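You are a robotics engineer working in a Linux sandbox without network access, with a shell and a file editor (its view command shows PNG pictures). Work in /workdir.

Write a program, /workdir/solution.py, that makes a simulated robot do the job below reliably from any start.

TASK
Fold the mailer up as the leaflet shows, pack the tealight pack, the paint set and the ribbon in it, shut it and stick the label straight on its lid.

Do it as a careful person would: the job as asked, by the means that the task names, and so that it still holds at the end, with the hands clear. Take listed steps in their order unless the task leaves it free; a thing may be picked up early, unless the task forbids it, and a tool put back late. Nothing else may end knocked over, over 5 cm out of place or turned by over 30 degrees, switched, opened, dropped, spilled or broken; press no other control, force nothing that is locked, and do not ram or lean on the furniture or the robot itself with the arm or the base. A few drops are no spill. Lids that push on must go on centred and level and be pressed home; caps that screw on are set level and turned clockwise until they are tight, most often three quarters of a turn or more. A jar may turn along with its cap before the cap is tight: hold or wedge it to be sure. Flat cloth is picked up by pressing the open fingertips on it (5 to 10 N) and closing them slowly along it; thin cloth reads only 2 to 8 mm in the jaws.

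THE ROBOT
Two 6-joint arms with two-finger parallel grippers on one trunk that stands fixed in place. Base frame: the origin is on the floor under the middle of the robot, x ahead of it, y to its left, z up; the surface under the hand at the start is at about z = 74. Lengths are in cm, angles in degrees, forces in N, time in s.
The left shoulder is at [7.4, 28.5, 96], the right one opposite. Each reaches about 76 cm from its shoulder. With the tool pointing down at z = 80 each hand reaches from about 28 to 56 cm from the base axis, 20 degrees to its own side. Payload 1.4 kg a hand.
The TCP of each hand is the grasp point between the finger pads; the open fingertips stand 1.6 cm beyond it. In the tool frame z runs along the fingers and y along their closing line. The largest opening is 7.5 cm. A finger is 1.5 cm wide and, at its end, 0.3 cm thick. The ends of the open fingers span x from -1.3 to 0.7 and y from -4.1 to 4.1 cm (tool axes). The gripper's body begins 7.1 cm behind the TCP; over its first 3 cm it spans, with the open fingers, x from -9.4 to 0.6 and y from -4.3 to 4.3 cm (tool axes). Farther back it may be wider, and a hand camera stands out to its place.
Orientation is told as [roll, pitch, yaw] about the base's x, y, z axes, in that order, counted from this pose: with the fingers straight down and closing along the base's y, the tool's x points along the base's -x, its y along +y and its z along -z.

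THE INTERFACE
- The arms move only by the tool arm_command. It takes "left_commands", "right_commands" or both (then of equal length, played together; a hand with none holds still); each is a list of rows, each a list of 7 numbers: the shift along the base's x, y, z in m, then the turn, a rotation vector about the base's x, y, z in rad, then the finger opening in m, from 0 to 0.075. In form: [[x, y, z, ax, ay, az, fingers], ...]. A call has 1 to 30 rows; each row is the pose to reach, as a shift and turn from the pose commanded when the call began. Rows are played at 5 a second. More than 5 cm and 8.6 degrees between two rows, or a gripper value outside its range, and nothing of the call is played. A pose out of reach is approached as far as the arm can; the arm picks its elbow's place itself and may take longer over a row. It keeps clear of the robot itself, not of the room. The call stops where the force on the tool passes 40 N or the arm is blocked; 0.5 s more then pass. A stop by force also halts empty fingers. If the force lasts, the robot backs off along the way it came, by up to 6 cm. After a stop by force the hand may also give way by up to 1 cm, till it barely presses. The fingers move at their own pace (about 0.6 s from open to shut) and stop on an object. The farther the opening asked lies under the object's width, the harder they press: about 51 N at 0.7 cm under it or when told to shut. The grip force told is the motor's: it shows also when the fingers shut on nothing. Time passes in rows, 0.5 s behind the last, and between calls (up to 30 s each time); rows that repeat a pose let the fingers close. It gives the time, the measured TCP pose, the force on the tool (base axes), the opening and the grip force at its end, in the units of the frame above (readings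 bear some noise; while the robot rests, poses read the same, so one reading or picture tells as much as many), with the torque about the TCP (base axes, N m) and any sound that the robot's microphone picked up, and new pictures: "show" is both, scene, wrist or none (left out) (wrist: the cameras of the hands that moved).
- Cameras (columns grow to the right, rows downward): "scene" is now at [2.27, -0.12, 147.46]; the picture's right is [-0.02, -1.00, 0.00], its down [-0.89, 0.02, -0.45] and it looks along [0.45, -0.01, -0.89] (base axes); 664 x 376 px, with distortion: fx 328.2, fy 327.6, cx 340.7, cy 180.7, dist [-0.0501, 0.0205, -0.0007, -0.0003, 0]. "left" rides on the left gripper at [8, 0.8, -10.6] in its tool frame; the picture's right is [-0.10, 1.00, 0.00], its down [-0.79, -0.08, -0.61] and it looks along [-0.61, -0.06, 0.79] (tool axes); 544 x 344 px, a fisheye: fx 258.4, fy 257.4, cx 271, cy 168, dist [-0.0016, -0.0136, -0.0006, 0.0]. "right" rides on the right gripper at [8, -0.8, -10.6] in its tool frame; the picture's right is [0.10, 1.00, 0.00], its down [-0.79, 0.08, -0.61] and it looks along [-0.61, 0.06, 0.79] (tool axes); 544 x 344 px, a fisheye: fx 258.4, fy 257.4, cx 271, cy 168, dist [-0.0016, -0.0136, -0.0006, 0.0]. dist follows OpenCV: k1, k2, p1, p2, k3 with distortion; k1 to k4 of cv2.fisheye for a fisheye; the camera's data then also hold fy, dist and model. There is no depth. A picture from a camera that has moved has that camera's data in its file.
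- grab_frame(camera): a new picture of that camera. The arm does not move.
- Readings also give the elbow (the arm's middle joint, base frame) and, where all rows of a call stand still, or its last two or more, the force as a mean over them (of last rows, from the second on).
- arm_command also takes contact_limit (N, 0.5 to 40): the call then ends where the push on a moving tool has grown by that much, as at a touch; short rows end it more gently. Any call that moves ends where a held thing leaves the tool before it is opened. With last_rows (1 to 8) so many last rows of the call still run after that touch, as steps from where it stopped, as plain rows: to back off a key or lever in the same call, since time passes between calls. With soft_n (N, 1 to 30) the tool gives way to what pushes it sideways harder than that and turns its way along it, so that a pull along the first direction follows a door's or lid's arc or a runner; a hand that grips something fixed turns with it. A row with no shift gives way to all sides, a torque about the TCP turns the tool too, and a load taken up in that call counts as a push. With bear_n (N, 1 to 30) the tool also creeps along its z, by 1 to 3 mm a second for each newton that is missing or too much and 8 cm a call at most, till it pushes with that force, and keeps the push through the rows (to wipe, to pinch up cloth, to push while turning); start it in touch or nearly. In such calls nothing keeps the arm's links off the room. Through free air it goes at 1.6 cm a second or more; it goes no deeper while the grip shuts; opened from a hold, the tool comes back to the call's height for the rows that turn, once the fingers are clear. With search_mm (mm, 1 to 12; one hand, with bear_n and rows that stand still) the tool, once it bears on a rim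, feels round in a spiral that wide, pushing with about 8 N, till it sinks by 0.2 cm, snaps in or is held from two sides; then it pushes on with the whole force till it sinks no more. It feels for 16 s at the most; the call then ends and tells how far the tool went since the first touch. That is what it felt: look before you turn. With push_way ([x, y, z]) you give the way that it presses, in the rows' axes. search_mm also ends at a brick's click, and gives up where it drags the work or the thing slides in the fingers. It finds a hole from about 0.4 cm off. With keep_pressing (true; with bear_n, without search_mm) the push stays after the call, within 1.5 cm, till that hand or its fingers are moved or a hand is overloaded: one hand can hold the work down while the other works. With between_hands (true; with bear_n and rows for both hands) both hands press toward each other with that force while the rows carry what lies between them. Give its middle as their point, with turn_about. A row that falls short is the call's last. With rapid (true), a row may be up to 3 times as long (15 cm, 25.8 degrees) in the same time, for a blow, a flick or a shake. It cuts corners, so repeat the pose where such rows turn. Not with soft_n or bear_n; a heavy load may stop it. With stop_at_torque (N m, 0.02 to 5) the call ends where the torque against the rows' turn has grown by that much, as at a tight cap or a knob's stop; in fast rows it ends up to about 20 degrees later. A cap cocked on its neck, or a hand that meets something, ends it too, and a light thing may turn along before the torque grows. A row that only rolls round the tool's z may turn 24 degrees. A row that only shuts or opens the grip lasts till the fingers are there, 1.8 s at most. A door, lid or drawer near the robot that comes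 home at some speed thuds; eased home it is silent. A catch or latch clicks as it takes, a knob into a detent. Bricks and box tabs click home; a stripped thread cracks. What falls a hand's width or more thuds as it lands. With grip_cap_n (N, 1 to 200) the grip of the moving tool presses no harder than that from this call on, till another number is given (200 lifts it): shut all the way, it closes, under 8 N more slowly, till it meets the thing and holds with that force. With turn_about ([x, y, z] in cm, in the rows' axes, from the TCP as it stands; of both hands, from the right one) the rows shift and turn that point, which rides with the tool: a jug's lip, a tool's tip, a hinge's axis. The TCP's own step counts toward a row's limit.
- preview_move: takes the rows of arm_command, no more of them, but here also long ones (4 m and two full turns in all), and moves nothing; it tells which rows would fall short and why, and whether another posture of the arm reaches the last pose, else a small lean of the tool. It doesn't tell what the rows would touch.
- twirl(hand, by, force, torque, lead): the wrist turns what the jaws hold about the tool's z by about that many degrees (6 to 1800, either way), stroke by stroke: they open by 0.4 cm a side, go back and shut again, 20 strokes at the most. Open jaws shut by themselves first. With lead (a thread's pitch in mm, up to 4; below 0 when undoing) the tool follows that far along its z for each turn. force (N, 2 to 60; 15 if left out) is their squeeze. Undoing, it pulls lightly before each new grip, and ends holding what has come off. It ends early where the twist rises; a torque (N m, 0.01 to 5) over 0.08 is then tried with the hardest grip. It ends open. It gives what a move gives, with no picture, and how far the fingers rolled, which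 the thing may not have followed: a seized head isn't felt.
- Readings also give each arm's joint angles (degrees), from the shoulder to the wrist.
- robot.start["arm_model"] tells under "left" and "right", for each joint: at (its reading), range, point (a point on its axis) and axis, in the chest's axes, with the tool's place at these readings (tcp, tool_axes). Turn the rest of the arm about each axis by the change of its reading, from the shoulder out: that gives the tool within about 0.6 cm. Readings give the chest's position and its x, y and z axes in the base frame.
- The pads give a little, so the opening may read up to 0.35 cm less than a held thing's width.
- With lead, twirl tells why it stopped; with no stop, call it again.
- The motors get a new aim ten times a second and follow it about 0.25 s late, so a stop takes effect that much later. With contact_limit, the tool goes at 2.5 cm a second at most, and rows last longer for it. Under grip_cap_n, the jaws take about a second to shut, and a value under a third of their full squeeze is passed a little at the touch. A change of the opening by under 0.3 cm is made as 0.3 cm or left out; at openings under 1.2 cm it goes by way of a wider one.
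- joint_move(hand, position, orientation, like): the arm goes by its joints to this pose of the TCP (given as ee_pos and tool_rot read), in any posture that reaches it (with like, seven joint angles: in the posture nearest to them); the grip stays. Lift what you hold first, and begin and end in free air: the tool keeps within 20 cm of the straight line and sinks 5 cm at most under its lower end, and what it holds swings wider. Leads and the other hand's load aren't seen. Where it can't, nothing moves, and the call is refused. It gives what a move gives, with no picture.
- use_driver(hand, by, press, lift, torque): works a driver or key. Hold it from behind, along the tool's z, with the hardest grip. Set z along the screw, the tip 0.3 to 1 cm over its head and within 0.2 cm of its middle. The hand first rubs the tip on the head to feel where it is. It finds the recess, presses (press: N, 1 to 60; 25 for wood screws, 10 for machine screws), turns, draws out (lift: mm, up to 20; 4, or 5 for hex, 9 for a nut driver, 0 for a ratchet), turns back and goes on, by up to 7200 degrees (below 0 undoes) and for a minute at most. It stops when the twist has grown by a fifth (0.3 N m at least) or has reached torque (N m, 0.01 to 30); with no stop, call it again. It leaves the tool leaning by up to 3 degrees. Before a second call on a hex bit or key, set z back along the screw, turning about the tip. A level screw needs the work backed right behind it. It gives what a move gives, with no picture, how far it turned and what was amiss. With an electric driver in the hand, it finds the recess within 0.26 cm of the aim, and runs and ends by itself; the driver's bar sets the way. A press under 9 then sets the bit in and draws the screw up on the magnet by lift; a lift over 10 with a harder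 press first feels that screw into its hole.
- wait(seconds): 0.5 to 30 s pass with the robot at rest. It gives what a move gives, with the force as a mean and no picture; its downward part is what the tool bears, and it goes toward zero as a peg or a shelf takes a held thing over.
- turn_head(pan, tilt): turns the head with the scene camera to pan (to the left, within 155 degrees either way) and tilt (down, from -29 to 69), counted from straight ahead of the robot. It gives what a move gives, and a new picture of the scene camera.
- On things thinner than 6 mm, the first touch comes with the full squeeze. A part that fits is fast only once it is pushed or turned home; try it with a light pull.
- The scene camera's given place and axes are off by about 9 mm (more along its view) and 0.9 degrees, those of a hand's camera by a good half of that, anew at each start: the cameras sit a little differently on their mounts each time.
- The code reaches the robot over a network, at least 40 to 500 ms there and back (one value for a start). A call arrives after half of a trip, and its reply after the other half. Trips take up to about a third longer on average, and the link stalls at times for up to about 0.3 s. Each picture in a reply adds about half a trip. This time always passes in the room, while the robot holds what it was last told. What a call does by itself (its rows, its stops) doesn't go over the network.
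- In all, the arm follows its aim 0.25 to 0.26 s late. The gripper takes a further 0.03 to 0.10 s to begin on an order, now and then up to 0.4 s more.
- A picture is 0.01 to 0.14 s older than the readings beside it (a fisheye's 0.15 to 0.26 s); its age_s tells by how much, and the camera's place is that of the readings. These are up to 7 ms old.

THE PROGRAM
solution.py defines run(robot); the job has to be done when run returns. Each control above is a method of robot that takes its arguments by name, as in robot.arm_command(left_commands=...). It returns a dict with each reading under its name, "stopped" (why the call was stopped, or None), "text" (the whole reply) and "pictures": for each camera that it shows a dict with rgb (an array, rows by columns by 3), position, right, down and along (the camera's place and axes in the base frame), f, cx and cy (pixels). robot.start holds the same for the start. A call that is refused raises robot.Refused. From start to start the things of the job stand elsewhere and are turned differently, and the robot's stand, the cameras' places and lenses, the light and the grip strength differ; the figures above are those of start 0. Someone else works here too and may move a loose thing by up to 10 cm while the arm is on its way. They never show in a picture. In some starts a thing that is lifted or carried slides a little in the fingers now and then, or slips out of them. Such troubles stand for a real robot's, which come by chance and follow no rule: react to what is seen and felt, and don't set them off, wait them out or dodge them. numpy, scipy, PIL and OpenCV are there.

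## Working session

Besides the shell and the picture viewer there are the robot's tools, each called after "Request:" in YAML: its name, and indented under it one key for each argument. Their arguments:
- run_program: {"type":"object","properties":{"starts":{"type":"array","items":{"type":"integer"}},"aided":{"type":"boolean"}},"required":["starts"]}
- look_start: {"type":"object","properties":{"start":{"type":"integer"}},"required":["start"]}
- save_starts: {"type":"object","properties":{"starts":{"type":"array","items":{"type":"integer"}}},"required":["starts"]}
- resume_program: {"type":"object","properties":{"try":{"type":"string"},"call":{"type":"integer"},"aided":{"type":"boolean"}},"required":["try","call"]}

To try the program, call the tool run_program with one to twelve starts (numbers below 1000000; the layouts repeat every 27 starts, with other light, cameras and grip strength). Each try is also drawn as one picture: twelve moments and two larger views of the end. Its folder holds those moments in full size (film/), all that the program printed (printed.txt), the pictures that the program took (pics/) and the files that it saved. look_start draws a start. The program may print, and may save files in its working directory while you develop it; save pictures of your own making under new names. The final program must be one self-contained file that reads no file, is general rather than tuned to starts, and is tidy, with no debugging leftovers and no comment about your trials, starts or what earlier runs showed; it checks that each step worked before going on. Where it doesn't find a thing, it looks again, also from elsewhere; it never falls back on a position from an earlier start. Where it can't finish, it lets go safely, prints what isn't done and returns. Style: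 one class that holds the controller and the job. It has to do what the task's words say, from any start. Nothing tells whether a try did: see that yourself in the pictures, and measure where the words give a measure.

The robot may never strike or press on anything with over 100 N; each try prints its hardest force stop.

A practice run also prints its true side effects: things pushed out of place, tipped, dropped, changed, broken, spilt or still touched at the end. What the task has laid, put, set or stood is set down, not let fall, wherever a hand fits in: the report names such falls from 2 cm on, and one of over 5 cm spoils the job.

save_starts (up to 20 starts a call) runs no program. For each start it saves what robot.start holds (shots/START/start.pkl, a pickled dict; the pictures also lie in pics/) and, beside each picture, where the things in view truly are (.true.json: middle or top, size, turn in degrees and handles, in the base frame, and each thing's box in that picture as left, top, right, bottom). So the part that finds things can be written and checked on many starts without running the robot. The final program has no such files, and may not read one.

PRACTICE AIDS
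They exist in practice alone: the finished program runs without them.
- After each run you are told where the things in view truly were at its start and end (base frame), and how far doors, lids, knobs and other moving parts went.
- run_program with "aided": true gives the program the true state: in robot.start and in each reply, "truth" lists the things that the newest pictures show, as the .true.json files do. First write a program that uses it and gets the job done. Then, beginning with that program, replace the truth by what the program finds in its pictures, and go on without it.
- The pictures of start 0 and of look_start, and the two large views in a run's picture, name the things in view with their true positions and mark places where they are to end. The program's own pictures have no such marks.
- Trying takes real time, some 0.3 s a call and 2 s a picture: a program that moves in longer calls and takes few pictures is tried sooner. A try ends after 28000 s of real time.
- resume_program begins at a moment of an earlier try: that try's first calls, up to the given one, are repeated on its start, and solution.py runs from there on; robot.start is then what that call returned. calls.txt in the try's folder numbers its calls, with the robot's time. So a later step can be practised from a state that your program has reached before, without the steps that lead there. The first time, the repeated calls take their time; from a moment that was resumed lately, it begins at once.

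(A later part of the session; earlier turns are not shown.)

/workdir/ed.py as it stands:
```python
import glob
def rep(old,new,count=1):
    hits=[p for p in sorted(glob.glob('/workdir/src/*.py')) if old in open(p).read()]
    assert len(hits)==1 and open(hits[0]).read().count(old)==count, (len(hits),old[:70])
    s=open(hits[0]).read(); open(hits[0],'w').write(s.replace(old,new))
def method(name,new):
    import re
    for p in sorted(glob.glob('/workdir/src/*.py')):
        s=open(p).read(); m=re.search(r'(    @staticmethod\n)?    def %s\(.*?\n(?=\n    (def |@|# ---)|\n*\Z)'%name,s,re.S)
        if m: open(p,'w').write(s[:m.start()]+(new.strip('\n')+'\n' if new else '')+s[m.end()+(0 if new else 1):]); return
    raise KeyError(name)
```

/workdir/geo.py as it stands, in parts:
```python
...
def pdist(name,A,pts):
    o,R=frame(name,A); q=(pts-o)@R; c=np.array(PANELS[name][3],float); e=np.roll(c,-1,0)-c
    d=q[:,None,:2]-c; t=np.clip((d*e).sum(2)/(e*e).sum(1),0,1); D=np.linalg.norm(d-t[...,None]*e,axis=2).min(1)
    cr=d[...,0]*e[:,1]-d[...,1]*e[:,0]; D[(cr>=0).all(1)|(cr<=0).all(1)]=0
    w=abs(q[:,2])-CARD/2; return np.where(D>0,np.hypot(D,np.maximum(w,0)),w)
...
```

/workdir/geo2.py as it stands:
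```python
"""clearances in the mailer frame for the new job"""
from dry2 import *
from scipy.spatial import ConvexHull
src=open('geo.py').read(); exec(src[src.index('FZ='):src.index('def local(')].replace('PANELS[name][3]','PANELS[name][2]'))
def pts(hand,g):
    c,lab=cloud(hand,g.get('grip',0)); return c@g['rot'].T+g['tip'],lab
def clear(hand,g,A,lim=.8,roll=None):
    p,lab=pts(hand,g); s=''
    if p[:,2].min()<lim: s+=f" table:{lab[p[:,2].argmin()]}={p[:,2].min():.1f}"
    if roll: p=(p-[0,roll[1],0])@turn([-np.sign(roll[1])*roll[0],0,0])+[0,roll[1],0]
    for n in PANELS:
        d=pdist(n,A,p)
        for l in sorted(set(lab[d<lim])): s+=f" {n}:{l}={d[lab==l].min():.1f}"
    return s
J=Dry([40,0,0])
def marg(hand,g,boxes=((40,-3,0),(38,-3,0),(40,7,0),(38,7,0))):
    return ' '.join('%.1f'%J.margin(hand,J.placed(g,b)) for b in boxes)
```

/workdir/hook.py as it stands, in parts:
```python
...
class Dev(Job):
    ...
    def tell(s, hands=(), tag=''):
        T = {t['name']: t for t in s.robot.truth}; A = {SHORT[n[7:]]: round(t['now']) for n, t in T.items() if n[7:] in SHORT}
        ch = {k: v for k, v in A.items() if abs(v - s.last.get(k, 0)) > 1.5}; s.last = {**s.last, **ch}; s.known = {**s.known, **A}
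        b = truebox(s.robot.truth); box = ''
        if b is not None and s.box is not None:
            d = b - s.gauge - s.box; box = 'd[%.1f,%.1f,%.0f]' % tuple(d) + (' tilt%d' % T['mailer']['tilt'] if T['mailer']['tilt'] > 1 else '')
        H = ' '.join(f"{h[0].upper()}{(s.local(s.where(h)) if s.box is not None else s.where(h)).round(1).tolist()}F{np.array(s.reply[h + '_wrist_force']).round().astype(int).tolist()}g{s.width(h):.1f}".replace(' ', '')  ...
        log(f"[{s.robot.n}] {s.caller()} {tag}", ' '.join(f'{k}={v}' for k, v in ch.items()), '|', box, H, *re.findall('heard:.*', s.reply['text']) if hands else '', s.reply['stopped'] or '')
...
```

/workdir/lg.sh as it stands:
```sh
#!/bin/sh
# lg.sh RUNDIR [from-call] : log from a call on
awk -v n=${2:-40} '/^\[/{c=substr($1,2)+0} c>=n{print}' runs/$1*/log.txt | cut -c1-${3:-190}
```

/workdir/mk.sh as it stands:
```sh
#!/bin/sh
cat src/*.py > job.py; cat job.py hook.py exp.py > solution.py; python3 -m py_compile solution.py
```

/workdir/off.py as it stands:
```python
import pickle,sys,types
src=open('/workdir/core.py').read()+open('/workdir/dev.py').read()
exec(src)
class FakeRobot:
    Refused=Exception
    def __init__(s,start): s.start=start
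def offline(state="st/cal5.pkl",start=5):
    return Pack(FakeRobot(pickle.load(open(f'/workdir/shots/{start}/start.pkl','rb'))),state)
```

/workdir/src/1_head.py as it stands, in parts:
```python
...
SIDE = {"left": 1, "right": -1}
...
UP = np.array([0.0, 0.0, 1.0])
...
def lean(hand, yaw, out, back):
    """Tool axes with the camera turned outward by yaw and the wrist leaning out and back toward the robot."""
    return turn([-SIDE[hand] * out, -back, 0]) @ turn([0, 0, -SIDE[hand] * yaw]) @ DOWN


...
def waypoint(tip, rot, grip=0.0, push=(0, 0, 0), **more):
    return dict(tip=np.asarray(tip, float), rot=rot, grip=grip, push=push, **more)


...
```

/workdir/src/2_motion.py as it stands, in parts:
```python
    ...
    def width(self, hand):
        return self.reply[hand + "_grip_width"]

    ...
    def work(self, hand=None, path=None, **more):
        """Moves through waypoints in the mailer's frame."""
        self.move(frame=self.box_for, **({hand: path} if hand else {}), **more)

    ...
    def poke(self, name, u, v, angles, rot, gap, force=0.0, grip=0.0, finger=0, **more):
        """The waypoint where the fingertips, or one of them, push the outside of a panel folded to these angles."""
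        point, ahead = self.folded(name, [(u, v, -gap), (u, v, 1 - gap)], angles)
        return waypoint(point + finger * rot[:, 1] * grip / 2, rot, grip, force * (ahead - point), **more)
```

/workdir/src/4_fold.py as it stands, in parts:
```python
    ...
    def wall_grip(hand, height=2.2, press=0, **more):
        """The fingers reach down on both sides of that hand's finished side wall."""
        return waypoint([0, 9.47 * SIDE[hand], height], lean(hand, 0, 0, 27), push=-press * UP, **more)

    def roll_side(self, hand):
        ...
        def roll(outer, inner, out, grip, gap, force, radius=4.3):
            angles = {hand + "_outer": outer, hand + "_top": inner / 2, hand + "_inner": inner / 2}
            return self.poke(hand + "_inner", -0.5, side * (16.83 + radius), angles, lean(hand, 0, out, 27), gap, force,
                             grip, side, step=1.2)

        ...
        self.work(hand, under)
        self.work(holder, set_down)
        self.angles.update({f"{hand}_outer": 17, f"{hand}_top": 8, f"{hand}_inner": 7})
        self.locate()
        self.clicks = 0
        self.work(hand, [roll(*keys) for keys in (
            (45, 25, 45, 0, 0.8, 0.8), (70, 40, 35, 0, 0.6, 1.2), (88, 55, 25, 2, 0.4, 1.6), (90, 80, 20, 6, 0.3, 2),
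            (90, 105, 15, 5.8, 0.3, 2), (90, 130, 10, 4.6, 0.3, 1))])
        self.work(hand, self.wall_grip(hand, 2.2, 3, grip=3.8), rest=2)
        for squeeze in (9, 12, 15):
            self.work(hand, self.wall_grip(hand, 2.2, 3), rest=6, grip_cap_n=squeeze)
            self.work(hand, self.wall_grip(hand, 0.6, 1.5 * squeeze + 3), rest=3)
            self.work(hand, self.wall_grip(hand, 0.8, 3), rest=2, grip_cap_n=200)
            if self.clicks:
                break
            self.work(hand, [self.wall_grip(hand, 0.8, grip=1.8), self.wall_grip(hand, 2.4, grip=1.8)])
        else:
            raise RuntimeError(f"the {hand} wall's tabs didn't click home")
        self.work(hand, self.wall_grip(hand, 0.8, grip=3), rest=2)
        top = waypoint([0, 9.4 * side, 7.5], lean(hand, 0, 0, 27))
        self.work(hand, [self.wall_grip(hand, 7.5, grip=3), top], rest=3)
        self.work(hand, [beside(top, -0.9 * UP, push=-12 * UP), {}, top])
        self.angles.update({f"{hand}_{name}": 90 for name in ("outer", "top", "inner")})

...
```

```bash
cd /workdir; ls; ls view | head -50; cat dry2.py; sed -n 1,60p geo.py
```

```text
__pycache__
cal1.py
cal2.py
cal3.py
cal4.py
core.py
cs.py
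cs2.py
cs3.py
dev.py
dry.py
dry2.py
ed.py
exp.py
exp_close.py
exp_ear.py
exp_label.py
exp_left.py
exp_lid.py
exp_pack.py
exp_roll.py
exp_side.py
exp_tuck.py
fit0.py
ft.py
geo.py
geo2.py
hook.py
job.py
kin.py
lay.py
lg.sh
loc_test.py
mk.sh
mont.py
o.sh
off.py
old
opt.py
out.sh
pics
runs
shots
sn.py
snaps.py
solution.py
src
st
start0
t1.py
t2.py
t3.py
tips.py
tools.py
view
a.png
b.png
from job import *
import pickle,sys
class Rob:
    start=pickle.load(open('shots/5/start.pkl','rb'))
class Dry(Job):
    def __init__(s,box):
        super().__init__(Rob); s.box=np.array(box,float); s.M={}; s.w=.3; s.low={}
    def play(s,rows,**k): pass
    def locate(s,*a): return 0
    def settle(s,h): pass
    def width(s,h): return getattr(s,'w',7.5)
    def where(s,h): return s.aim(h)['tip']
    def choose_place(s,*a): s.park(*HANDS); return s.box
    def leg(s,arm,goal,step):
        tip,rot=s.true_pose(arm,arm.q); m=s.ik(arm,goal.get('tip',tip),goal.get('rot',rot))[1]
        f=sys._getframe(1)
        while f.f_code.co_name in('add_rows','move','work','drive','approach'): f=f.f_back
        k=f.f_code.co_name+':'+arm.hand[0]; s.M[k]=min(s.M.get(k,(99,0)),(m,f.f_lineno))
        first,last=arm.q,s.ik(arm,goal.get('tip',tip),goal.get('rot',rot))[0]
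        return 1,lambda p:last
    def frame_for_label(s,h): return s.box
    def peel_label(s): return True
    def find_thing(s,*a): return SimpleNamespace(centre=s.at([0,0,6],s.box),yaw=0)
    def look(s,*a): pass
    def holds(s,n): return True
    def follow_slide(s,*a): pass
def phase(j,n):
    j.park(*HANDS)
    if n==0:
        h="right" if j.box[1]>3 else "left"; j.stand_by(*HANDS); j.lift_front_edge(h); j.bend_front(h); j.hold_front(); j.fold_front_ear('right'); j.fold_back(); j.fold_back_ear('right'); j.roll_side('right')
    if n==1: j.w=.8; j.carry_tray(j.box); j.fold_front_ear('left'); j.fold_back_ear('left'); j.roll_side('left'); j.let_go_of_tray()
    if n==2:
        for name in PLACES:
            for back in (26,34): j.put(name,SimpleNamespace(centre=rpy(0,-back,0).T@[.4,0,.5],rot=rpy(0,-back,0).T,back=back))
        j.angles['front']=90; j.fold_lid_flaps(); j.shut_lid(); j.stick_label()
if __name__=='__main__':
  for n in range(3):
    print('phase',n)
    for x in (36,38,40,42,44):
        o=[]
        for y in range(-12,15,4):
            j=Dry([x,y,0]); phase(j,n); k=min(j.M,key=j.M.get); o.append('%4.1f %-12s'%(j.M[k][0],k[:7]+k[-1]+str(j.M[k][1])))
        print(x,' '.join(o))
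"""Offline gripper/panel geometry: clearances and drawings, all in the mailer frame."""
from off import *
from scipy.spatial import ConvexHull
FZ=[1.6,0,-2.4,-4.2,-5.2,-7.1]; FX=[-.5,-2,-4,-6,-8,-8]; FT=[.25,.55,1.35,2.1,2.4,2.6]
def boxv(x0,x1,y0,y1,z0,z1): return np.array([(x,y,z) for x in (x0,x1) for y in (y0,y1) for z in (z0,z1)],float)
def cyl(c,ax,r,h0,h1):
    ax=np.array(ax,float); a=np.cross(ax,[.3,.5,.8]); a/=np.linalg.norm(a); b=np.cross(ax,a)
    return np.array([np.array(c)+ax*h+r*(a*cos(t)+b*sin(t)) for h in (h0,h1) for t in range(0,360,45)])
def parts(hand,g):
    P={}
    for s,n in ((1,'f+'),(-1,'f-')):
        for k in range(5):
            P[n+str(k)]=np.array([(x,s*(g/2+t),FZ[i]) for i in (k,k+1) for x in (.65,FX[i]) for t in (0,FT[i])])
    P['body']=boxv(-9.4,.6,-4.3,4.3,-10.1,-7.1); P['rack']=boxv(-7,-1.5,-6.5,6.5,-9.6,-8)
    P['motor']=cyl([-4.4,0,0],[0,0,1],3.1,-27,-10); y=.8*SIDE[hand]
    P['cam']=boxv(6.5,10.5,y-2,y+2,-13.5,-9.5); P['stalk']=boxv(-1.5,7,y-.6,y+.6,-13.2,-12)
    return {k:v-TIP for k,v in P.items()}
_c={}
def cloud(hand,g):
    key=(hand,round(g,1))
    if key not in _c:
        out=[];lab=[]
        for n,v in parts(hand,g).items():
            h=ConvexHull(v); st=.35 if n[0]=='f' and n[2] in '01' else .9
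            for a,b,c in v[h.simplices]:
                k=int(max(np.linalg.norm(b-a),np.linalg.norm(c-a),np.linalg.norm(c-b))/st)+1
                p=[a+(b-a)*i/k+(c-a)*m/k for i in range(k+1) for m in range(k+1-i)]; out+=p; lab+=[n[:2] if n[0]=='f' else n]*len(p)
        out=np.array(out); _,i=np.unique((out/.15).round(),axis=0,return_index=True); _c[key]=out[i],np.array(lab)[i]
    return _c[key]
def frame(name,A):
    p=Job.folded(name,[(0,0,0),(1,0,0),(0,1,0),(0,0,1)],A); return p[0],(p[1:]-p[0]).T
def pdist(name,A,pts):
    o,R=frame(name,A); q=(pts-o)@R; c=np.array(PANELS[name][3],float); e=np.roll(c,-1,0)-c
    d=q[:,None,:2]-c; t=np.clip((d*e).sum(2)/(e*e).sum(1),0,1); D=np.linalg.norm(d-t[...,None]*e,axis=2).min(1)
    cr=d[...,0]*e[:,1]-d[...,1]*e[:,0]; D[(cr>=0).all(1)|(cr<=0).all(1)]=0
    w=abs(q[:,2])-CARD/2; return np.where(D>0,np.hypot(D,np.maximum(w,0)),w)
def local(j,h): 
    return j.local(h['tip']),turn([0,0,-j.box[2]])@h['rot']
def clear(j,A,lim=1.0,**hands):
    out=[]; W={}
    for hand,h in hands.items():
        t,R=local(j,h); c,lab=cloud(hand,h.get('grip',0)); p=W[hand]=c@R.T+t; s=hand[0].upper()+f"m{j.margin(hand,h['tip'],h['rot']):.0f}"
        if p[:,2].min()<lim: s+=f" table:{lab[p[:,2].argmin()]}={p[:,2].min():.1f}"
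        w=j.at(p); b=np.hypot(np.maximum(w[:,0]-15,0),np.maximum(w[:,2]-91,0)+np.maximum(84-w[:,2],0))
        if b.min()<3: s+=f" ROBOT:{lab[b.argmin()]}={b.min():.1f}"
        for n in PANELS:
            d=pdist(n,A,p)
            for l in sorted(set(lab[d<lim])): s+=f" {n}:{l}={d[lab==l].min():.1f}"
        out.append(s)
    if len(W)==2:
        from scipy.spatial import cKDTree
        out.append('hands=%.1f'%cKDTree(W['left']).query(W['right'][::3])[0].min())
    return ' | '.join(out)
def draw(j,A,az=-130,el=25,s=7,size=(380,300),**hands):
    V=np.array([[-sin(az),cos(az),0],[sin(el)*cos(az),sin(el)*sin(az),-cos(el)],[cos(el)*cos(az),cos(el)*sin(az),sin(el)]])
    im=np.full((size[1],size[0],3),255.);zb=np.full(im.shape[:2],-1e9); yy,xx=np.mgrid[:size[1],:size[0]]
    def face(p,col):
        q=(p-[0,0,9])@V.T; px=q[:,:2]*s+[size[0]/2,size[1]/2]; m=np.zeros(im.shape[:2],np.uint8); cv2.fillPoly(m,[px.round().astype(np.int32)],1)
        n=np.cross(q[1]-q[0],q[2]-q[0]); n/=np.linalg.norm(n)+1e-12
        if abs(n[2])<.02: return
```

```bash
cd /workdir; cat > t4.py <<'E'
from geo2 import *
import itertools
hand='right'; side=-1
def roll(u,back,yaw,outer, inner, out, grip, gap, force, radius=4.3):
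    angles = {hand + "_outer": outer, hand + "_top": inner / 2, hand + "_inner": inner / 2}
    return J.poke(hand + "_inner", u, side * (16.83 + radius), angles, lean(hand, yaw, out, back), gap, force, grip, side), angles
keys=((45, 25, 45, 0, 0.8, 0.8), (70, 40, 35, 0, 0.6, 1.2), (88, 55, 25, 2, 0.4, 1.6), (90, 80, 20, 6, 0.3, 2),(90, 105, 15, 5.8, 0.3, 2), (90, 130, 10, 4.6, 0.3, 1))
for u,back,yaw in ((-.5,27,0),(-1.5,33,0),(-2,36,0),(-1.5,40,0),(-2,40,0)):
    print(u,back,yaw)
    for k in keys:
        g,A=roll(u,back,yaw,*k); A.update(front=90,back=90,lid=0,right_wing=22,right_front_ear=90,right_back_ear=90)
        p,lab=pts(hand,g)
        print('  ',k[:2],' '.join('%s=%.1f'%(n[:9],pdist(n,A,p).min()) for n in ('right_wing','lid','back','front','right_front_ear')),'z%.1f'%p[:,2].min(),marg(hand,g))
    for h in (2.2,.6):
        g=waypoint([u/2, 9.47 * side, h], lean(hand, 0, 0, back),3.8); p,lab=pts(hand,g)
        print('  grip',h,' '.join('%s=%.1f'%(n[:9],pdist(n,A,p).min()) for n in ('right_wing','lid','back','front')),'z%.1f'%p[:,2].min(),marg(hand,g))
E
python3 t4.py; grep -l "click" runs/0[3-6]*/printed.txt | head -30
```

```text
-0.5 27 0
   (45, 25) right_win=5.5 lid=9.9 back=9.7 front=8.7 right_fro=7.7 z8.5 10.0 8.8 9.4 8.2
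   (70, 40) right_win=2.3 lid=5.9 back=7.4 front=6.4 right_fro=5.1 z10.6 10.3 9.1 11.8 10.7
   (88, 55) right_win=1.0 lid=2.7 back=6.0 front=5.2 right_fro=3.4 z8.8 11.4 10.2 14.3 13.3
   (90, 80) right_win=0.1 lid=1.9 back=5.1 front=4.5 right_fro=1.4 z5.7 11.4 10.2 14.6 13.6
   (90, 105) right_win=-0.1 lid=1.4 back=4.9 front=3.6 right_fro=1.0 z4.3 11.7 10.5 15.4 14.3
   (90, 130) right_win=-0.1 lid=1.5 back=4.7 front=2.8 right_fro=0.6 z3.1 12.0 10.9 16.1 15.1
  grip 2.2 right_win=-0.1 lid=1.3 back=4.1 front=2.1 z1.9 12.9 11.8 15.5 16.5
  grip 0.6 right_win=-0.1 lid=1.3 back=3.5 front=1.4 z0.3 12.7 11.6 15.7 16.3
-1.5 33 0
   (45, 25) right_win=6.2 lid=10.5 back=10.3 front=8.2 right_fro=7.5 z8.2 7.7 6.6 7.3 6.2
   (70, 40) right_win=3.8 lid=7.0 back=8.2 front=5.7 right_fro=4.8 z10.6 8.1 7.0 9.8 8.8
   (88, 55) right_win=2.6 lid=4.5 back=6.9 front=4.4 right_fro=3.0 z8.8 9.3 8.2 12.4 11.4
   (90, 80) right_win=1.6 lid=3.9 back=6.1 front=3.6 right_fro=1.2 z5.7 9.3 8.2 12.7 11.7
   (90, 105) right_win=1.5 lid=3.7 back=6.0 front=2.5 right_fro=1.0 z4.2 9.6 8.5 13.4 12.5
   (90, 130) right_win=1.7 lid=3.7 back=6.0 front=1.5 right_fro=0.6 z3.1 10.0 8.9 14.2 13.3
  grip 2.2 right_win=1.2 lid=3.1 back=5.2 front=1.0 z1.8 11.1 10.1 15.8 14.9
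  grip 0.6 right_win=1.2 lid=3.1 back=4.8 front=0.2 z0.2 10.9 9.9 15.6 14.7
-2 36 0
   (45, 25) right_win=6.7 lid=10.9 back=10.7 front=8.0 right_fro=7.5 z7.5 6.7 5.5 6.4 5.2
   (70, 40) right_win=4.5 lid=7.5 back=8.7 front=5.4 right_fro=4.7 z10.5 7.0 6.0 8.9 7.9
   (88, 55) right_win=3.4 lid=5.5 back=7.4 front=4.0 right_fro=2.8 z8.7 8.3 7.2 11.5 10.6
   (90, 80) right_win=2.5 lid=4.9 back=6.6 front=3.1 right_fro=1.2 z5.7 8.3 7.2 11.8 10.9
   (90, 105) right_win=2.5 lid=4.9 back=6.6 front=1.9 right_fro=1.0 z4.2 8.6 7.6 12.6 11.7
   (90, 130) right_win=2.7 lid=4.9 back=6.6 front=0.9 right_fro=0.6 z3.1 9.0 8.0 13.3 12.4
  grip 2.2 right_win=2.1 lid=4.0 back=5.7 front=0.5 z1.8 10.2 9.3 15.0 14.1
  grip 0.6 right_win=2.1 lid=4.0 back=5.4 front=-0.1 z0.2 10.1 9.1 14.9 14.0
-1.5 40 0
   (45, 25) right_win=6.4 lid=10.6 back=10.4 front=8.2 right_fro=7.5 z6.6 5.9 4.8 5.8 4.6
   (70, 40) right_win=4.3 lid=7.0 back=8.3 front=5.7 right_fro=4.7 z9.9 6.3 5.2 8.3 7.3
   (88, 55) right_win=3.5 lid=5.7 back=6.9 front=4.3 right_fro=3.0 z8.7 7.6 6.5 10.9 10.0
   (90, 80) right_win=2.7 lid=5.1 back=6.1 front=3.4 right_fro=1.2 z5.7 7.6 6.6 11.2 10.3
   (90, 105) right_win=2.7 lid=5.2 back=6.2 front=2.2 right_fro=1.0 z4.2 8.0 7.0 12.0 11.1
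   (90, 130) right_win=2.9 lid=5.2 back=6.3 front=1.0 right_fro=0.6 z3.0 8.3 7.4 12.7 11.9
  grip 2.2 right_win=2.5 lid=4.5 back=5.7 front=0.3 z1.8 9.4 8.5 14.2 13.4
  grip 0.6 right_win=2.7 lid=4.5 back=5.6 front=-0.1 z0.2 9.3 8.4 14.1 13.3
-2 40 0
   (45, 25) right_win=6.7 lid=10.9 back=10.7 front=8.0 right_fro=7.4 z6.6 5.6 4.5 5.5 4.4
   (70, 40) right_win=4.8 lid=7.5 back=8.7 front=5.4 right_fro=4.7 z9.9 6.0 5.0 8.0 7.0
   (88, 55) right_win=4.0 lid=6.2 back=7.4 front=4.0 right_fro=2.8 z8.7 7.3 6.3 10.7 9.8
   (90, 80) right_win=3.2 lid=5.6 back=6.6 front=3.1 right_fro=1.2 z5.7 7.3 6.3 11.0 10.1
   (90, 105) right_win=3.2 lid=5.7 back=6.7 front=1.8 right_fro=1.0 z4.2 7.7 6.7 11.7 10.9
   (90, 130) right_win=3.4 lid=5.7 back=6.8 front=0.6 right_fro=0.6 z3.0 8.1 7.1 12.5 11.7
  grip 2.2 right_win=2.8 lid=4.7 back=6.0 front=0.1 z1.8 9.3 8.4 14.1 13.3
  grip 0.6 right_win=2.9 lid=4.7 back=5.9 front=-0.1 z0.2 9.2 8.3 14.0 13.2
runs/038_start5/printed.txt
runs/040_start5/printed.txt
```

```bash
cd /workdir; grep -n -B8 -A4 "click" runs/038_start5/printed.txt | cut -c1-230 | head -40; echo; grep -n -B8 -A4 "click" runs/040_start5/printed.txt | cut -c1-230 | head -40; grep -l click runs/*/log.txt
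```

```text
1-59.8
2-[171] low: B=88 F=90 lfe=1 lo=1 lt=1 rfe=90 ri=62 rw=8 ro=89 rt=98 | 41.9 0.3 74.1 -92.0 0 | R[-0.25,-9.16,1.95] F[0,0,2] g3.6
3-0.0 []
4-[173] squeeze: B=87 F=90 lfe=1 lo=1 lt=1 rfe=90 ri=105 rw=8 ro=90 rt=75 | 42.0 0.1 74.2 -93.0 0 | R[-0.27,-9.54,1.93] F[1,0,3] g0.8
5-59.8 []
6-CHECKPOINT sq2 call 173 t 377.4
7-[176] low: B=87 F=90 lfe=1 lo=1 lt=1 rfe=90 ri=100 rw=8 ro=90 rt=79 | 42.0 0.1 74.1 -93.0 0 | R[-1.03,-10.24,0.4] F[-1,-1,2] g3.9
8-0.1 []
9:[178] squeeze: B=87 F=90 lfe=1 lo=1 lt=1 rfe=90 ri=101 rw=8 ro=90 rt=80 | 42.0 0.0 74.2 -93.0 0 | R[-0.92,-9.7,0.43] F[0,1,0] g0.8 heard: click, click
10-59.5 []
11-CHECKPOINT sq1 call 178 t 383.6
12-[180] open: B=88 F=90 lfe=1 lo=1 lt=1 rfe=90 ri=99 rw=8 ro=90 rt=80 | 42.0 0.0 74.2 -93.0 0 | R[-0.53,-9.6,0.6] F[1,0,-1] g4.0
13-0.1 []

1-[225] above: lbe=90 lfe=90 li=102 lo=90 lt=77 rbe=90 rfe=90 ri=100 ro=90 rt=81 | 40.4 -5.9 74.2 -91.0 0 | L[-0.03,9.31,7.45] F[-1,0,1] g0.0
2-    77.0 102.2 89.7 46.7 None
3:[227] press5: lbe=90 lfe=90 li=97 lw=1 lo=90 lt=83 rfe=90 ri=100 ro=90 rt=81 | 40.4 -5.9 74.1 -91.0 0 | L[-0.29,9.45,6.69] F[-1,0,7] g0.0 heard: click, click
4-    82.6 96.7 89.6 46.6 None
5-[229] press10: lbe=90 lfe=90 li=94 lw=1 lo=90 lt=85 rfe=90 ri=100 ro=90 rt=81 | 40.4 -5.9 74.1 -91.0 0 | L[-0.4,9.36,6.54] F[0,0,13] g0.0
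6-    84.8 94.5 90.2 45.7 None
7-[231] press16: lbe=90 lfe=90 li=91 lw=1 lo=90 lt=88 rfe=90 ri=100 ro=90 rt=81 | 40.4 -5.9 74.1 -91.0 0 | L[-0.49,9.37,6.4] F[0,0,17] g0.0
runs/076_start5/log.txt
```

```bash
cd /workdir; cat exp_roll.py | head -60; echo ------; cat exp_left.py | head -80
```

```text
def exp(robot):
    j = Fold(robot, '/workdir/st/B.pkl'); j.show = ['right']; j.locate()
    j.box = np.array([41.3, -.3, -1.5])
    hold = lambda a, **k: j.pinch_pose('F', 'left', 6, 30, a, **k)
    out = lambda w, d: {**w, 'tip': w['tip'] - d * w['rot'][:, 2], 'push': [0, 0, 0]}
    def ear(e, f=0):
        I = lambda *v: np.interp(e, [-5, 30, 60, 90, 115, 160], v)
        return j.poke('rbe', 5.62 + I(4, 3.6, 3, 2.4, 2.2, 2.2), -9.45 - 3.8, {'B': 80, 'rbe': e}, j.lean('right', I(128, 122, 120, 120, 125, 128), I(44, 36, 28, 22, 22, 28), I(30, 24, 16, 8, 8, 10)), gap=I(1.2, 1, .8, .7, .6, .5), force=f)
    j.move(right=[{**out(ear(-20), 9), 'free': 1}, ear(-20)]); j.snap('before')
    for part in (range(0, 61, 15), (75, 90), (105, 120), (135, 150)):
        j.move(right=[ear(e, .5 + e / 70) for e in part], rest=2); j.snap('ear%d' % part[-1])
    j.move(right=[ear(120), ear(95), ear(70), out(ear(70), 10)]); j.snap('ear', 'scene')
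    j.locate(); j.save('ears')
    w = j.roller('right', 20, 12, 50, gap=1, f=0)
    j.move(left=[j.rolled('left', hold(82, M=8), a) for a in (8, 16)], right=[{**out(w, 10), 'tip': j.at([-3, -30, 16]), 'free': 1}, out(w, 7)]); j.tell('lift')
    j.move(right=w); j.tell('under')
    j.move(left=[j.rolled('left', hold(86, M=15), 8), hold(90, P=12, M=20)]); j.tell('down')
    for o, ti, ou, g, gap, f in ((45, 25, 45, 0, .8, .8), (70, 40, 35, 0, .6, 1.2), (88, 55, 25, 2, .4, 1.6), (90, 80, 20, 6, .3, 2), (90, 105, 15, 5.8, .3, 2), (90, 130, 10, 4.2, .3, 1), (90, 155, 5, 2.6, .2, 0), (90, 180, 0, 0, .15, 0)):
        j.move(right=j.roller('right', o, ti, ou, g=g, gap=gap, f=f, step=1.5) if 0 else {**j.roller('right', o, ti, ou, g=g, gap=gap, f=f), 'step': 1.2}, rest=2); (j.snap if ti in (25, 55, 130, 180) else j.tell)('r%d_%d' % (o, ti))
    j.save('squeezed')
    j.move(right=dict(grip=4), rest=3); j.snap('open', 'right'); j.move(right=out({**j.roller('right', 90, 180, 0), 'grip': 4}, 10)); j.snap('end', 'scene', 'right', 'left')
------
def exp(robot):
    j = Fold(robot, '/workdir/st/sq1.pkl'); j.locate()
    j.move(right=j.wall_hold('right', 1, g=3)); j.move(right=j.wall_hold('right', g=3)); j.settle('right'); j.move(right=j.wall_hold('right'), rest=2)
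    w = j.pinch_pose('F', 'left', 6, 30, 90, grip=2.5); j.move(left=[w, out(w, 8)]); j.snap('swapped')
    new = np.array([40.5, -5, 0]); j.move(right=[j.wall_hold('right', 2.8), j.wall_hold('right', 2.8, box=new), j.wall_hold('right', P=10, box=new)], rest=2); j.box = new; j.snap('moved'); j.locate(); print(j.box)
    fe = lambda e, f=0: j.frontear('left', e, f); j.show = ['left']
    j.move(left=[out(fe(-25), 9), fe(-25)]); j.tell('fe in')
    for part in (range(0, 91, 15), range(105, 171, 13)): j.move(left=[fe(e, 1 + e / 70) for e in part], rest=2); j.snap('fe')
    j.move(left=[fe(e) for e in (150, 130, 110, 90, 70)] + [out(fe(70), 9)]); j.snap('fe off'); j.locate()
    e1 = lambda e, f=0: j.ear1('left', e, f); e2 = lambda e, f=0: j.ear2('left', e, f)
    w = {**e1(-25), 'tip': j.at([10.8, 13, 1.5])}; j.move(left=[{**out(w, 10), 'tip': j.at([3, 22, 12])}, out(w, 8), w] + [e1(e, .5 + e / 70) for e in (-20, 5, 25, 45, 65, 85)], rest=2); j.snap('e1')
    j.move(left=[e1(60), e1(30), out(e1(25), 9), out(e2(20), 9), e2(20)]); j.tell('e2 in')
    for part in ((40, 60, 75, 90), (105, 120), (135, 150)):
        j.move(left=[e2(e, 1 + e / 70) for e in part], rest=2); j.snap('ear%d' % part[-1])
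    j.move(left=[e2(e) for e in (130, 110, 90, 70)] + [out(e2(70), 8)]); j.snap('ear', 'scene'); j.locate(); j.save('lears')
    w = j.roller('left', 20, 12, 50, gap=1, f=0)
    j.move(right=[j.tipped('right', j.wall_hold('right', P=3), a) for a in (7, 14)], left=[{**out(w, 10), 'tip': j.at([-3, 30, 16])}, out(w, 7)]); j.snap('lift')
    j.move(left=w); j.move(right=[j.tipped('right', j.wall_hold('right', P=5), 7), j.wall_hold('right', P=10)]); j.tell('down')
    for k in KEYS: j.move(left=j.rl('left', *k), rest=1, grip_cap_n=200); j.tell('r%d_%d' % k[:2])
    j.move(left=[j.wall_hold('left', 2.2, 3, g=3.8), j.wall_hold('left', 1.2, 3, g=3.8)], rest=2); j.tell('low')
    j.move(left=j.wall_hold('left', 1.2, 2), rest=4); j.tell('squeeze'); j.move(left=j.wall_hold('left', 1.2, 0, g=3), rest=2); j.snap('open'); j.locate(); j.save('box')
```

```bash
cd /workdir; python3 - <<'E'
from ed import *
rep("""return self.poke(hand + "_inner", -0.5, side * (16.83 + radius), angles, lean(hand, 0, out, 27), gap, force,""",
"""return self.poke(hand + "_inner", -1.3, side * (16.83 + radius), angles, lean(hand, 0, out, 34), gap, force,""")
rep("return waypoint([0, 9.47 * SIDE[hand], height], lean(hand, 0, 0, 27), push=-press * UP, **more)",
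"return waypoint([-0.3, 9.47 * SIDE[hand], height], lean(hand, 0, 0, 32), push=-press * UP, **more)")
rep("""        self.work(hand, self.wall_grip(hand, 2.2, 3, grip=3.8), rest=2)
        for squeeze in (9, 12, 15):
            self.work(hand, self.wall_grip(hand, 2.2, 3), rest=6, grip_cap_n=squeeze)
            self.work(hand, self.wall_grip(hand, 0.6, 1.5 * squeeze + 3), rest=3)
            self.work(hand, self.wall_grip(hand, 0.8, 3), rest=2, grip_cap_n=200)
            if self.clicks:
                break
            self.work(hand, [self.wall_grip(hand, 0.8, grip=1.8), self.wall_grip(hand, 2.4, grip=1.8)])
        else:
            raise RuntimeError(f"the {hand} wall's tabs didn't click home")
        self.work(hand, self.wall_grip(hand, 0.8, grip=3), rest=2)
        top = waypoint([0, 9.4 * side, 7.5], lean(hand, 0, 0, 27))
""","""        self.work(hand, self.wall_grip(hand, 2.6, 3, grip=3.8), rest=2)
        self.work(hand, self.wall_grip(hand, 2.6, 2), rest=3)
        self.work(hand, self.wall_grip(hand, 2.6, grip=1.6), rest=2)
        self.work(hand, self.wall_grip(hand, 2.6, grip=0.9), rest=2)
        self.work(hand, self.wall_grip(hand, 1.2, 12, grip=0.9), rest=3)
        self.work(hand, self.wall_grip(hand, 1.2, grip=3), rest=2)
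        top = waypoint([-0.3, 9.4 * side, 7.5], lean(hand, 0, 0, 32))
""")
s=open('hook.py').read()
s=s.replace("""g{s.width(h):.1f}".replace""","""g{s.width(h):.1f}/{s.reply[h + '_grip_force']:.0f}".replace""")
open('hook.py','w').write(s)
E
cat > exp.py <<'E'
RESUME=('/workdir/runs/075_start5/ck_rside.pkl','rside'); UNTIL='tea'
def fix(j): j.angles.update(back=92,lid=-12)
E
./mk.sh
```

```text
(no output)
```

Request:
resume_program:
  try: "075_start5"
  call: 128
  aided: true

```text
start 5: the program ran to its end; ended at 452 s after 59 calls; force stops 0; side effects: none; picture: runs/077_start5/film.png
truly, at the start (base frame, cm): mailer middle [42.6, -3.6, 74.1], turned -86.0 degrees; tealight pack middle [42.2, -40.5, 75.9], turned -73.0 degrees; mailer inside top [43.0, -3.6, 74.3], turned -86.0 degrees; paint set middle [50.9, -38.3, 75.9], turned -80.0 degrees; ribbon middle [59.6, -36.1, 75.8], turned -76.0 degrees; label middle [54.5, 31.0, 81.5], turned -90.0 degrees; mailer left front ear middle [33.0, 7.7, 74.1], turned to -0.0 degrees (shut 90.0, open 0.0); mailer front wall middle [33.8, -4.3, 74.1], turned to -0.0 degrees (shut 90.0, open 0.0); mailer left outer wall middle [41.6, 9.4, 74.1], turned to -0.0 degrees (shut 90.0, open 0.0); mailer left wall top middle [41.3, 12.8, 74.1], turned to 0.0 degrees (shut 90.0, open 0.0); mailer left inner wall middle [41.0, 16.3, 74.1], turned to 0.0 degrees (shut 90.0, open 0.0); mailer left back ear middle [50.3, 9.0, 74.1], turned to 0.0 degrees (shut 90.0, open 0.0); mailer right front ear middle [34.9, -16.2, 74.1], turned to -0.0 degrees (shut 90.0, open 0.0); mailer back wall middle [51.4, -2.9, 74.1], turned to -0.0 degrees (shut 90.0, open 0.0); mailer right outer wall middle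 [43.6, -16.6, 74.1], turned to -0.0 degrees (shut 90.0, open 0.0); mailer right wall top middle [43.8, -20.0, 74.1], turned to 0.0 degrees (shut 90.0, open 0.0)
truly, at the end (base frame, cm): mailer middle [-2.1, -38.6, 8.7], turned 138.0 degrees; tealight pack middle [42.2, -40.5, 75.9], turned -73.0 degrees; mailer inside top [-1.9, -38.3, 9.0], turned 138.0 degrees; paint set middle [50.9, -38.3, 75.9], turned -80.0 degrees; ribbon middle [59.6, -36.1, 75.8], turned -76.0 degrees; label middle [54.5, 31.0, 81.6], turned -90.0 degrees; project board middle [50.9, -38.3, 74.4], turned -76.0 degrees; label feeder middle [59.5, 31.0, 77.7], turned -90.0 degrees
truly, parts that move: mailer left front ear turns from 90 (shut) to 0 (open) degrees: -0 at the start, -0.5 to 171.9 on the way, 89.8 at the end; mailer front wall turns from 90 (shut) to 0 (open) degrees: -0 at the start, -0 to 91.5 on the way, 82.7 at the end; mailer left outer wall turns from 90 (shut) to 0 (open) degrees: -0 at the start, -0 to 90.7 on the way, 89.7 at the end; mailer left wall top turns from 90 (shut) to 0 (open) degrees: 0 at the start, 0 to 82.4 on the way, 76.6 at the end; mailer left inner wall turns from 90 (shut) to 0 (open) degrees: 0 at the start, 0 to 111.9 on the way, 102.6 at the end; mailer left back ear turns from 90 (shut) to 0 (open) degrees: 0 at the start, -40.1 to 171.2 on the way, 89.6 at the end; mailer right front ear turns from 90 (shut) to 0 (open) degrees: -0 at the start, -0 to 93.4 on the way, 89.6 at the end; mailer back wall turns from 90 (shut) to 0 (open) degrees: -0 at the start, -0 to 92.3 on the way, 82.9 at the end
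```

```bash
cd /workdir; ./lg.sh 077 128 200
```

```text
[129] roll_side:1005  F=83 lo=3 lt=10 li=4 | d[0.7,0.7,2] tilt16 L[-5.5,7.1,5.7]F[-1,-1,3]g0.2/60 R[-4.9,-25.2,7.2]F[-1,0,0]g0.0/46 
[130] roll_side:1006   | d[0.7,0.7,2] tilt16 R[-1.4,-20.4,3.7]F[0,0,1]g0.0/46 
[131] roll_side:1007  ri=7 rt=8 F=91 lo=1 ro=17 lt=1 | d[0.8,0.2,2] L[-5.3,6.0,3.0]F[0,0,13]g0.2/60 
    fit 2 moved [0.73 0.13 2.29] err [-0.04 -0.07  0.26] {} 187 2
[133] roll_side:1011  rt=81 ri=42 ro=88 rw=60 B=82 | d[0.1,0.2,0] R[-0.7,-7.7,4.3]F[-1,-2,3]g4.6/0 
[134] roll_side:1014  ri=74 rbe=89 | d[0.1,0.2,0] R[-0.5,-8.8,2.4]F[-1,1,2]g3.8/1 
[135] roll_side:1015  rfe=90 ri=112 ro=90 rt=68 | d[0.1,0.2,0] R[-0.6,-9.2,2.3]F[-1,1,2]g0.8/59 
[136] roll_side:1016  ri=103 | d[0.1,0.2,0] R[-0.4,-9.0,2.4]F[-1,0,0]g1.6/1 
[137] roll_side:1017  ri=111 | d[0.1,0.2,0] R[-0.5,-9.3,2.4]F[-1,0,2]g0.9/2 
[138] roll_side:1018  ri=108 rt=72 | d[0.1,0.2,0] R[-0.9,-9.4,0.6]F[2,1,9]g0.9/2 
[139] roll_side:1019   | d[0.0,0.2,0] R[-0.6,-9.7,0.6]F[0,0,0]g3.0/0 
[140] roll_side:1021   | d[0.0,0.2,0] R[-0.3,-9.4,7.5]F[0,0,0]g0.0/46 
[141] roll_side:1022   | d[0.0,0.2,0] R[-0.5,-9.7,7.4]F[-1,0,0]g0.0/46 
== change call 141 t=338 cpu=1 [40.65 -1.51  3.18] ri=108 rt=72 rfe=90 li=4 ro=90 lbe=-40 B=83 L=-3 F=91 rbe=90 rw=60
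[142] release_front:888  F=82 | d[0.2,0.2,0] L[-5.4,5.8,3.3]F[0,-1,0]g3.0/0 
[143] release_front:889  L=-16 | d[0.2,0.2,0] L[-5.3,5.6,13.1]F[0,0,0]g3.0/0 
[144] change_hands:1047  li=1 | d[0.2,0.2,0] L[-2.6,27.9,17.2]F[1,0,0]g0.0/43 R[-2.9,-28.0,17.1]F[1,0,0]g0.0/46 
[145] choose_place:662   | d[0.2,0.2,0] L[-8.2,44.1,21.9]F[-1,-1,0]g7.5/0 R[-12.9,-39.8,22.1]F[0,1,-1]g7.5/0 
[147] carry_tray:1028   | d[0.2,0.2,0] R[-0.4,-9.5,8.7]F[0,1,1]g3.0/0 
    fit 2 moved [0.28 0.08 0.25] err [ 0.04 -0.09 -0.06] {'lid': -32} 228 18
[149] carry_tray:1029   | d[-0.0,0.1,0] R[-0.5,-9.6,2.0]F[1,0,1]g3.0/0 
[150] carry_tray:1030   | d[-0.0,-0.1,0] R[-0.5,-9.6,2.0]F[0,0,2]g0.8/60 
[151] carry_tray:1032   | d[-0.2,-0.2,0] R[-0.7,-9.6,2.6]F[-1,1,0]g0.8/60 
[152] carry_tray:1034   | d[-0.4,-0.2,0] R[-1.0,-9.8,1.8]F[-4,1,12]g0.8/60 
    fit 2 moved [-0.37 -0.17 -0.17] err [ 0.03  0.08 -0.23] {'lid': -32} 217 32
== lfe call 153 t=361 cpu=1 [40.13 -2.67 -0.17] ri=109 rt=71 rfe=90 ro=90 lbe=-40 B=83 L=-16 F=82 rbe=90 rw=60
[154] fold_front_ear:950   | d[-0.0,-0.1,0] L[-7.8,16.0,11.5]F[0,0,0]g0.0/46 
    fit 2 moved [ 0.03 -0.06  0.22] err [ 0.06  0.01 -0.01] {} 160 31
[156] fold_front_ear:951  lfe=172 | d[0.0,-0.1,0] L[-5.3,6.3,3.1]F[3,1,1]g0.0/46 
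[157] fold_front_ear:952  lfe=94 | d[0.0,-0.1,0] L[-2.6,15.2,11.3]F[-1,-1,0]g0.0/46 
== lbe call 157 t=374 cpu=2 [40.15 -2.73  0.04] ri=109 rt=71 rfe=90 ro=90 lfe=94 lbe=-40 B=83 L=-16 F=82 rbe=90 rw=60
[158] fold_back_ear:971   | d[0.0,-0.1,0] L[6.0,23.0,10.4]F[-1,-1,0]g0.0/46 
    fit 2 moved [ 0.08 -0.1  -0.14] err [ 0.04  0.01 -0.16] {'lid': -32} 205 31
[160] fold_back_ear:972  lbe=79 | d[-0.1,-0.0,0] L[2.2,10.6,2.4]F[1,1,-1]g0.0/46 
[162] fold_back_ear:973  lbe=39 | d[-0.1,-0.0,0] L[5.7,13.6,3.4]F[-1,1,1]g0.0/46 
[163] fold_back_ear:974  lbe=171 | d[-0.1,-0.0,0] L[5.1,5.6,3.7]F[-2,2,0]g0.0/46 
[164] fold_back_ear:975  lbe=94 | d[-0.0,-0.0,0] L[0.0,15.7,10.4]F[0,-1,-2]g0.0/46 
    fit 2 moved [-0.03 -0.1   0.29] err [ 0.01 -0.08  0.14] {'lid': -32} 175 15
== lside call 165 t=399 cpu=2 [40.2  -2.93  0.19] ri=109 rt=71 rfe=90 ro=90 lfe=94 lbe=94 B=83 L=-16 F=82 rbe=90 rw=60
[166] roll_side:1005  ri=110 | d[0.1,-0.3,-0] tilt13 R[-0.5,-10.0,2.0]F[-1,0,3]g0.8/60 L[-4.6,25.4,7.4]F[0,0,2]g0.0/46 
[167] roll_side:1006   | d[0.1,-0.3,-0] tilt13 L[-1.3,20.3,3.8]F[-1,1,1]g0.0/46 
[168] roll_side:1007  li=7 lt=8 lo=17 | d[0.1,-0.0,-0] R[-0.7,-9.4,1.8]F[-1,-1,11]g0.8/60 
[170] roll_side:1011  lt=82 li=38 lfe=96 lo=91 lbe=96 | d[0.0,0.1,-0] L[-0.8,7.7,4.3]F[-1,2,2]g4.6/0 
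[171] roll_side:1014  li=70 lfe=93 lbe=93 | d[0.0,0.1,-0] L[-0.4,8.7,2.4]F[-1,0,1]g3.8/0 
[172] roll_side:1015  li=112 lfe=90 lt=68 lbe=90 | d[0.0,0.0,-0] L[-0.4,9.5,2.5]F[-2,0,2]g0.8/59 
[173] roll_side:1016  li=104 lt=70 | d[0.0,0.0,-0] L[-0.3,9.3,2.6]F[-2,1,1]g1.4/1 
[174] roll_side:1017  li=111 | d[0.0,0.0,-0] L[-0.3,9.5,2.6]F[-2,2,3]g0.9/9 
[175] roll_side:1018  li=104 lt=76 | d[0.0,0.0,-0] L[-0.5,9.5,1.2]F[0,1,13]g0.9/10 
[176] roll_side:1019  li=106 lt=74 | d[0.0,0.0,-0] L[-0.6,10.0,0.9]F[0,0,1]g3.0/0 
[177] roll_side:1021   | d[0.0,0.0,-0] L[-0.2,9.5,7.4]F[0,0,-1]g0.0/46 
[178] roll_side:1022  lt=77 li=103 | d[0.0,0.0,-0] L[-0.3,9.5,7.3]F[1,0,0]g0.0/46 
== letgo call 178 t=433 cpu=2 [40.37 -3.06 -0.13] ri=109 rt=71 rfe=90 li=103 ro=90 lt=77 lfe=90 lo=90 lbe=90 B=83 L=-16 F=82 rbe=90 rw=60
[179] place_tray:1052   | d[0.0,0.0,-0] L[-2.9,28.0,17.1]F[1,0,0]g0.0/46 
[180] let_go_of_tray:1041  ri=93 ro=88 rt=64 | d[0.1,-0.7,1] R[-0.3,-9.1,2.1]F[-1,-1,1]g3.0/0 
[181] let_go_of_tray:1042  rt=61 | d[-1.5,-1.6,3] tilt27 R[-0.2,-9.1,9.9]F[0,-1,-1]g3.0/1 
[182] place_tray:1054  ri=112 ro=90 rt=68 | d[-11.0,-21.9,48] tilt27 R[-3.0,-28.1,16.9]F[0,0,-2]g0.8/41 
[183] choose_place:662   | d[-43.3,-35.6,-132] tilt116 L[-10.4,45.1,21.9]F[0,0,-1]g7.5/0 R[-10.2,-39.0,21.9]F[-1,0,0]g7.5/0 heard: thud, thud 
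    fit none
    fit none
FAILED ['run:1437', 'place_tray:1056', 'locate:547'] RuntimeError("the mailer doesn't look as it should")
```

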